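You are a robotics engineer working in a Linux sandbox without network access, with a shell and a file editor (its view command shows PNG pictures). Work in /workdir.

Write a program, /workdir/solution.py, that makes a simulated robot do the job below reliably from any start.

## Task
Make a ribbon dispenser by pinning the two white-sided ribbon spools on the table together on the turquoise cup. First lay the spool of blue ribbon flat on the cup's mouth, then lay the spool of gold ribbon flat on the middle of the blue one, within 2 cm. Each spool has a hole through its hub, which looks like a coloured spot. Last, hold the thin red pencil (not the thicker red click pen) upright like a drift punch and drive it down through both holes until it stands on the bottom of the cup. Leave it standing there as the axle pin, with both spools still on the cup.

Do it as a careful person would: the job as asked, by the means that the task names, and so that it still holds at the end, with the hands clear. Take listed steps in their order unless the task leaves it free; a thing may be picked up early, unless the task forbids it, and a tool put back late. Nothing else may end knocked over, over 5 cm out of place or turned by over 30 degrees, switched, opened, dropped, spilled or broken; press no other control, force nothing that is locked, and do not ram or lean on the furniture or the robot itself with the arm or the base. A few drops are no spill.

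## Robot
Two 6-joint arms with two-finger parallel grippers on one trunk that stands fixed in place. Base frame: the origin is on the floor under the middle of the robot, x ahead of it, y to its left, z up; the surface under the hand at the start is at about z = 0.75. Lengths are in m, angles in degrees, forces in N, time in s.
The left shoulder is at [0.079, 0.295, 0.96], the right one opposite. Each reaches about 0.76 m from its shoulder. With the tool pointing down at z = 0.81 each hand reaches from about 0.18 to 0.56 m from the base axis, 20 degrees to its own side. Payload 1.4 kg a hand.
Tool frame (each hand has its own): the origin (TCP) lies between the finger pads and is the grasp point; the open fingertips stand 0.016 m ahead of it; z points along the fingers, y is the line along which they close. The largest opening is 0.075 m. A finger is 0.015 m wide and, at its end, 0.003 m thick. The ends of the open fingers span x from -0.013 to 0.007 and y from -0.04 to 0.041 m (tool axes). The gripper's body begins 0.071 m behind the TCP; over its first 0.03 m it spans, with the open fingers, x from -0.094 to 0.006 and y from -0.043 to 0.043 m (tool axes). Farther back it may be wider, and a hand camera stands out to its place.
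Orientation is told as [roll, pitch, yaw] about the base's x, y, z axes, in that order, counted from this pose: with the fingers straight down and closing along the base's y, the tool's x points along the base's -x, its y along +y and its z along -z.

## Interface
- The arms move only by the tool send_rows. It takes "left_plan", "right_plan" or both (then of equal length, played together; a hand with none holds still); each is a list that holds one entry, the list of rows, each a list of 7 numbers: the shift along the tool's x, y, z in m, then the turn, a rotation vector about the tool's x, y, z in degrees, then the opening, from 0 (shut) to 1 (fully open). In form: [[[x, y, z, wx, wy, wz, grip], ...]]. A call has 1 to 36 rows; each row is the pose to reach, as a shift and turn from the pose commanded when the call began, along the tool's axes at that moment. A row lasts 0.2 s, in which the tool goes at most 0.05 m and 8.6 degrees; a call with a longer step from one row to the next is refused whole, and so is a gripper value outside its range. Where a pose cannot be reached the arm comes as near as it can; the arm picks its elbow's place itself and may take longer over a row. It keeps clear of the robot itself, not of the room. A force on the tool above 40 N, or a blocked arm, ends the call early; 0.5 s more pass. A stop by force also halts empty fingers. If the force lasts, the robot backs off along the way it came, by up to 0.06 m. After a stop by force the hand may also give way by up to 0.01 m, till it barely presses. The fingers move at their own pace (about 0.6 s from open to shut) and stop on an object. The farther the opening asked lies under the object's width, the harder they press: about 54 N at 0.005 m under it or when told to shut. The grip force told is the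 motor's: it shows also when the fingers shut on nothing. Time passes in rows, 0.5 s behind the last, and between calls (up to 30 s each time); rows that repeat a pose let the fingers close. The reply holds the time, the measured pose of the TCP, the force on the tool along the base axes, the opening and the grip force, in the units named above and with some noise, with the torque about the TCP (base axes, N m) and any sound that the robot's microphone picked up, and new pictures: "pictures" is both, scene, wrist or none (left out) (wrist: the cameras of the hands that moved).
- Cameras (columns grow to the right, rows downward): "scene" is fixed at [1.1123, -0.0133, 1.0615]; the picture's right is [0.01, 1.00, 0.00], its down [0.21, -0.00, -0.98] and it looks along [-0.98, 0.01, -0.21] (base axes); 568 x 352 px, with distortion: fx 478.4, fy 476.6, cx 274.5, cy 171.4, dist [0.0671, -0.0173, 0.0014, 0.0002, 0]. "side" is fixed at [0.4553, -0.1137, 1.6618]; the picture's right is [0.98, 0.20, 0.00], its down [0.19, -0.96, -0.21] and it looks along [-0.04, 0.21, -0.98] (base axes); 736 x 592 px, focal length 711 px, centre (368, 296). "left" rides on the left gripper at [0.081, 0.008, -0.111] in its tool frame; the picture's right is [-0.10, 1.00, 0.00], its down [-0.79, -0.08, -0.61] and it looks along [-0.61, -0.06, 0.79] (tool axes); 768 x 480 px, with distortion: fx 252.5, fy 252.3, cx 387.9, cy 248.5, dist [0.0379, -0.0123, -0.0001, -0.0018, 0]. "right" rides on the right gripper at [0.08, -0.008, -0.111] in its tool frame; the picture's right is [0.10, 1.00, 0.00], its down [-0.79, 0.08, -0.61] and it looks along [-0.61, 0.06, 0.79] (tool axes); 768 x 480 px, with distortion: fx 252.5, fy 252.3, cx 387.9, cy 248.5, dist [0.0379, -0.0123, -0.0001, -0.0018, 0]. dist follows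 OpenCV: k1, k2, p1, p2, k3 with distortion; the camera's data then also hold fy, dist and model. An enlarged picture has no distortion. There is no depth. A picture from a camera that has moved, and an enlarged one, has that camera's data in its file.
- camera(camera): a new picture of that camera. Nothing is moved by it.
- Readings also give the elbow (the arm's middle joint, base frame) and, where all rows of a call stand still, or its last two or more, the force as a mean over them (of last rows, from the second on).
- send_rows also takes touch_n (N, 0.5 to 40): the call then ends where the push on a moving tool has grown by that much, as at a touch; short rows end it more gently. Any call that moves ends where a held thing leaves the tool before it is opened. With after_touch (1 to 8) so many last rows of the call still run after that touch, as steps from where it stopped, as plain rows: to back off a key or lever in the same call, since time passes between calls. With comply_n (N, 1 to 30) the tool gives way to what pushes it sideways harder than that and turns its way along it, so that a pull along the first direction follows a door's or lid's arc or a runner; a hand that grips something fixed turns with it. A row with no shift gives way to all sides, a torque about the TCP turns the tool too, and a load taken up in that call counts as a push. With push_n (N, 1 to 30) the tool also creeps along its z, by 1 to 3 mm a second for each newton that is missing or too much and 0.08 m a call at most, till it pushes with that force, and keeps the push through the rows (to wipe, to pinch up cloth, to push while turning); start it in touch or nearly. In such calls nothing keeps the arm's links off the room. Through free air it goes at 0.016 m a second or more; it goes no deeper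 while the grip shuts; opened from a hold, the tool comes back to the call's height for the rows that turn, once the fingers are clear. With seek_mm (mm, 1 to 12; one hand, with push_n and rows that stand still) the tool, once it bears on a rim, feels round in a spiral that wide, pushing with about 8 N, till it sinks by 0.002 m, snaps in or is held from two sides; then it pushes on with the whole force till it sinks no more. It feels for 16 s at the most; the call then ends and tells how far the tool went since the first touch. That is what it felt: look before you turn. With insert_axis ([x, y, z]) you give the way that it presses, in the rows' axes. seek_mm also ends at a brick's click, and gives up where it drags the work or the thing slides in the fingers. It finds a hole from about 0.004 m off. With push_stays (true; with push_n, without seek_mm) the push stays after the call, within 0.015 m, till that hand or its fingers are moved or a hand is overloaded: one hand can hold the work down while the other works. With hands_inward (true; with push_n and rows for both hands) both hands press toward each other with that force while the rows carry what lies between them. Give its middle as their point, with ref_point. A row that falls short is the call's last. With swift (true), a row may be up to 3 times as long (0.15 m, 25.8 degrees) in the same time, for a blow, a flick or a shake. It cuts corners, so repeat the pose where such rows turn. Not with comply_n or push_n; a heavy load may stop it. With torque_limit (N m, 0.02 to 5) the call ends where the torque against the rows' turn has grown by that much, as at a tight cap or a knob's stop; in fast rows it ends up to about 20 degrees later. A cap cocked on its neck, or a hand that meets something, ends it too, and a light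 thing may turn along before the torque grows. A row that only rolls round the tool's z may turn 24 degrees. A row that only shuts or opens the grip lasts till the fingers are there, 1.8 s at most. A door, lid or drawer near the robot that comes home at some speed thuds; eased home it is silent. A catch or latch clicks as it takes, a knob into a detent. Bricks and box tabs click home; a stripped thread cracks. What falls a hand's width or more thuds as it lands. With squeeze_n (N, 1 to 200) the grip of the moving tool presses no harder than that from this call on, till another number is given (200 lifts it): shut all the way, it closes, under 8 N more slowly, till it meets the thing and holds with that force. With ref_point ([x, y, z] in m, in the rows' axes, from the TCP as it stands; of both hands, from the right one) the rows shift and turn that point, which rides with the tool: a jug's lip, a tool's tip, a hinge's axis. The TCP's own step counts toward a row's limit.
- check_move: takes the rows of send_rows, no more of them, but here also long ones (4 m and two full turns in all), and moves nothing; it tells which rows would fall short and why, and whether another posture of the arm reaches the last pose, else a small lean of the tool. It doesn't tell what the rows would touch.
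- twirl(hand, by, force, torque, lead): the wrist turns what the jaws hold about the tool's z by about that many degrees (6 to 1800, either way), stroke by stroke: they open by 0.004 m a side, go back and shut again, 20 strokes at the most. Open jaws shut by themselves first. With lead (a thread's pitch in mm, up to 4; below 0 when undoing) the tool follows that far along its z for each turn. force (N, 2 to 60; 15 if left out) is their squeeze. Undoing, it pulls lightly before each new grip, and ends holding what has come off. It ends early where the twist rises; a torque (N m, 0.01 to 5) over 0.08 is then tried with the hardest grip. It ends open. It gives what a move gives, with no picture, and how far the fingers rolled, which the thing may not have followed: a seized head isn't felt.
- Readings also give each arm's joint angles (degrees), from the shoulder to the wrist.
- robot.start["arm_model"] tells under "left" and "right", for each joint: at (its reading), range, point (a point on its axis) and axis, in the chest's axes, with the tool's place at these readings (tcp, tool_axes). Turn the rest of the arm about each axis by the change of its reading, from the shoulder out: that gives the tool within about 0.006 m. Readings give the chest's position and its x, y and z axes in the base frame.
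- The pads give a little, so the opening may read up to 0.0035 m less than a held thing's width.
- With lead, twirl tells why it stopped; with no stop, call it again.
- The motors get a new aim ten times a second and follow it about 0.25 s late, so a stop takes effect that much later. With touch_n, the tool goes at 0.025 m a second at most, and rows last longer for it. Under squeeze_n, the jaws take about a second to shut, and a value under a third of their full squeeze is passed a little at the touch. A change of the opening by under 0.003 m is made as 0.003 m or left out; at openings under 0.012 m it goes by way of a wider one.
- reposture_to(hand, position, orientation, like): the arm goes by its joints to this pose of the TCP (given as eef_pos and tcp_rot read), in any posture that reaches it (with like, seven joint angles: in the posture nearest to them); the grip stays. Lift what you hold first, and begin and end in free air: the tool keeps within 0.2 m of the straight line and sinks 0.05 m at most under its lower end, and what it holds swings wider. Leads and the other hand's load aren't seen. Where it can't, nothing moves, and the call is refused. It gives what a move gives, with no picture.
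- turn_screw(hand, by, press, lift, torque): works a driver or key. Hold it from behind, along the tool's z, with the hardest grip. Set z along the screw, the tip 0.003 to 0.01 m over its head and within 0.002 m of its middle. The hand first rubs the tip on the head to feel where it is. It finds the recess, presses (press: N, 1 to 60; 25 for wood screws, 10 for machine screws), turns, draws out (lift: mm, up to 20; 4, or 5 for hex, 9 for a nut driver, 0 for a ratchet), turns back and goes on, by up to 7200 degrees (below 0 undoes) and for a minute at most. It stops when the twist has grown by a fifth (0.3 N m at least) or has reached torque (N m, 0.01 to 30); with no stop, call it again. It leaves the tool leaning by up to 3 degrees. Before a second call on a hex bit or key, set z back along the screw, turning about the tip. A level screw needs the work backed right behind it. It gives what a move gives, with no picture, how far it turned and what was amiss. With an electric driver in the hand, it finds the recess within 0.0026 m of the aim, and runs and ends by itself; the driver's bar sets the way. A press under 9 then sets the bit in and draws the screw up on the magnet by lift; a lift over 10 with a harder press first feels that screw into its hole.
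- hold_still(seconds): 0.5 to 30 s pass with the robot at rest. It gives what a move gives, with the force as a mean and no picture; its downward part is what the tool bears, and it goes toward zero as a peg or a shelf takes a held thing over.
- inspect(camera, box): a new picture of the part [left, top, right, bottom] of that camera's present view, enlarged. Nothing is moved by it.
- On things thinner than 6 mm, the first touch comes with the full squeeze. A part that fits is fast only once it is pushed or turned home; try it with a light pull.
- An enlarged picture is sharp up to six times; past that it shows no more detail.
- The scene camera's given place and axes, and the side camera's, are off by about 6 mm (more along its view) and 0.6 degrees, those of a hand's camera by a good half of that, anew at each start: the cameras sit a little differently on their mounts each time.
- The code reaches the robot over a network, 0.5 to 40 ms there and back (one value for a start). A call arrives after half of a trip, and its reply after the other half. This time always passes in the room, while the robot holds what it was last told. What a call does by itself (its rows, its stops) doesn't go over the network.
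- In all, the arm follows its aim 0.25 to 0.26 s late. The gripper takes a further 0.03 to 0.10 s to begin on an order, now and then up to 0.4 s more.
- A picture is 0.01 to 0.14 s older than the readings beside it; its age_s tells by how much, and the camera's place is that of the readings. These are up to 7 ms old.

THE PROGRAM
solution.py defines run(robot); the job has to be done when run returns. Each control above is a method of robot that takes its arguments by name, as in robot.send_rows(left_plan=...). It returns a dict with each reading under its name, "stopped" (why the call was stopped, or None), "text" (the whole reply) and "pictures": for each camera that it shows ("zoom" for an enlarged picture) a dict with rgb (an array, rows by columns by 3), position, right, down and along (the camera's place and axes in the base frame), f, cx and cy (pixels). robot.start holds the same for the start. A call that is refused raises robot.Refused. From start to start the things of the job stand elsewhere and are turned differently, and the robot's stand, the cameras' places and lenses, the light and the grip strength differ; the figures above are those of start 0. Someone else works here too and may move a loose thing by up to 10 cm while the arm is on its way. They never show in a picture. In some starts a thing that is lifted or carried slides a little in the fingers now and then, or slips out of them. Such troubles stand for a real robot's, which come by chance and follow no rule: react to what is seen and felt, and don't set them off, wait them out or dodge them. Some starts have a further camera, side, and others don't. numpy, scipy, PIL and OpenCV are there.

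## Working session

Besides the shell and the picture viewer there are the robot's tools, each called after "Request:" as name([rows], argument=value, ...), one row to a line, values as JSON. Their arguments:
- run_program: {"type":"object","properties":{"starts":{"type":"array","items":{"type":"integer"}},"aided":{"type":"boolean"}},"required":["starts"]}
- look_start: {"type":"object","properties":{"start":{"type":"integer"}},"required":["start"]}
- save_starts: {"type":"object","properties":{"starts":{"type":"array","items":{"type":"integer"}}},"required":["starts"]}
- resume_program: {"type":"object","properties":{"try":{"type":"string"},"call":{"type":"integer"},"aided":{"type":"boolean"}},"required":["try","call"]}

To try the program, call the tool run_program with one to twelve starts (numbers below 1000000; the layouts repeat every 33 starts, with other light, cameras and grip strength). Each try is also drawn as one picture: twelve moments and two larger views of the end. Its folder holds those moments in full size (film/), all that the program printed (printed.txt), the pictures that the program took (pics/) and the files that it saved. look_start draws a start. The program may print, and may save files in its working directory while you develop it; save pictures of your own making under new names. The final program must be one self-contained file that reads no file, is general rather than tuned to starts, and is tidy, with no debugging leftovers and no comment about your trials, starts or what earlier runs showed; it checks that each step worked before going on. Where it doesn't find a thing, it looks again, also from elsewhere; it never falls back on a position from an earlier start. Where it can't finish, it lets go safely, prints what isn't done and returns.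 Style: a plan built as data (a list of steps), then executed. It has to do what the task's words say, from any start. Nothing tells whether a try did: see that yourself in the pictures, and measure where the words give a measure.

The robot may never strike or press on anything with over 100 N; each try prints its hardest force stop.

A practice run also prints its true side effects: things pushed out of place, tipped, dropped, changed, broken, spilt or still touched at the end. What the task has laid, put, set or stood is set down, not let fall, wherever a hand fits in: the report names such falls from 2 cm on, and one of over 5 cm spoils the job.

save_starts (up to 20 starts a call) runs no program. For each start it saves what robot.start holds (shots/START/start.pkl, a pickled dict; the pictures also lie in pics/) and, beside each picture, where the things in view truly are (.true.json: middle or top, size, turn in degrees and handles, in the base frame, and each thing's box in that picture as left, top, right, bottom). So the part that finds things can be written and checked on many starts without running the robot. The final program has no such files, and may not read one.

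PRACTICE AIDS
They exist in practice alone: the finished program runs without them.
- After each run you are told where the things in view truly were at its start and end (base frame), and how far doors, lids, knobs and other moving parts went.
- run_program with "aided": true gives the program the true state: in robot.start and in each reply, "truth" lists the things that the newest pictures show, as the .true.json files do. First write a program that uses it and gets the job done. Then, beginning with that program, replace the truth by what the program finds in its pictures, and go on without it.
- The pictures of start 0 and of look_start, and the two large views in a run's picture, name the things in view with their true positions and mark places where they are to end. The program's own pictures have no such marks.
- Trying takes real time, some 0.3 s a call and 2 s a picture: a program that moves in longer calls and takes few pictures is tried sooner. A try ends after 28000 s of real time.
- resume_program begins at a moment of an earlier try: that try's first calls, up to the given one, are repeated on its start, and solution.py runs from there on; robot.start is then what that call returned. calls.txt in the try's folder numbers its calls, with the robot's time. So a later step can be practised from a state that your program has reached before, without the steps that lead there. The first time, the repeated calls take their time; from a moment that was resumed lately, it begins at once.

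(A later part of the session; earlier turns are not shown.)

View /tmp/s28.png

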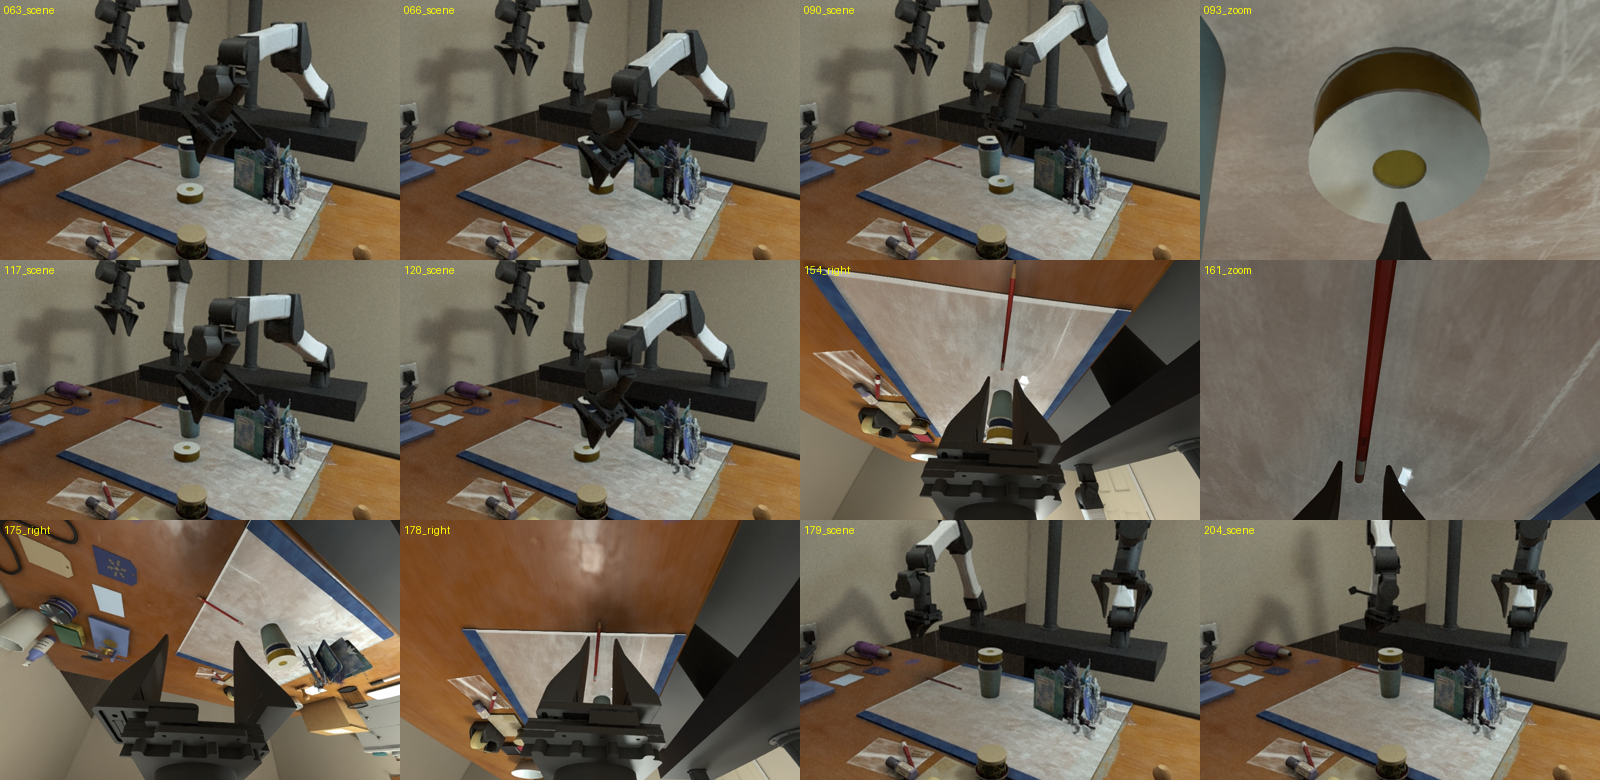

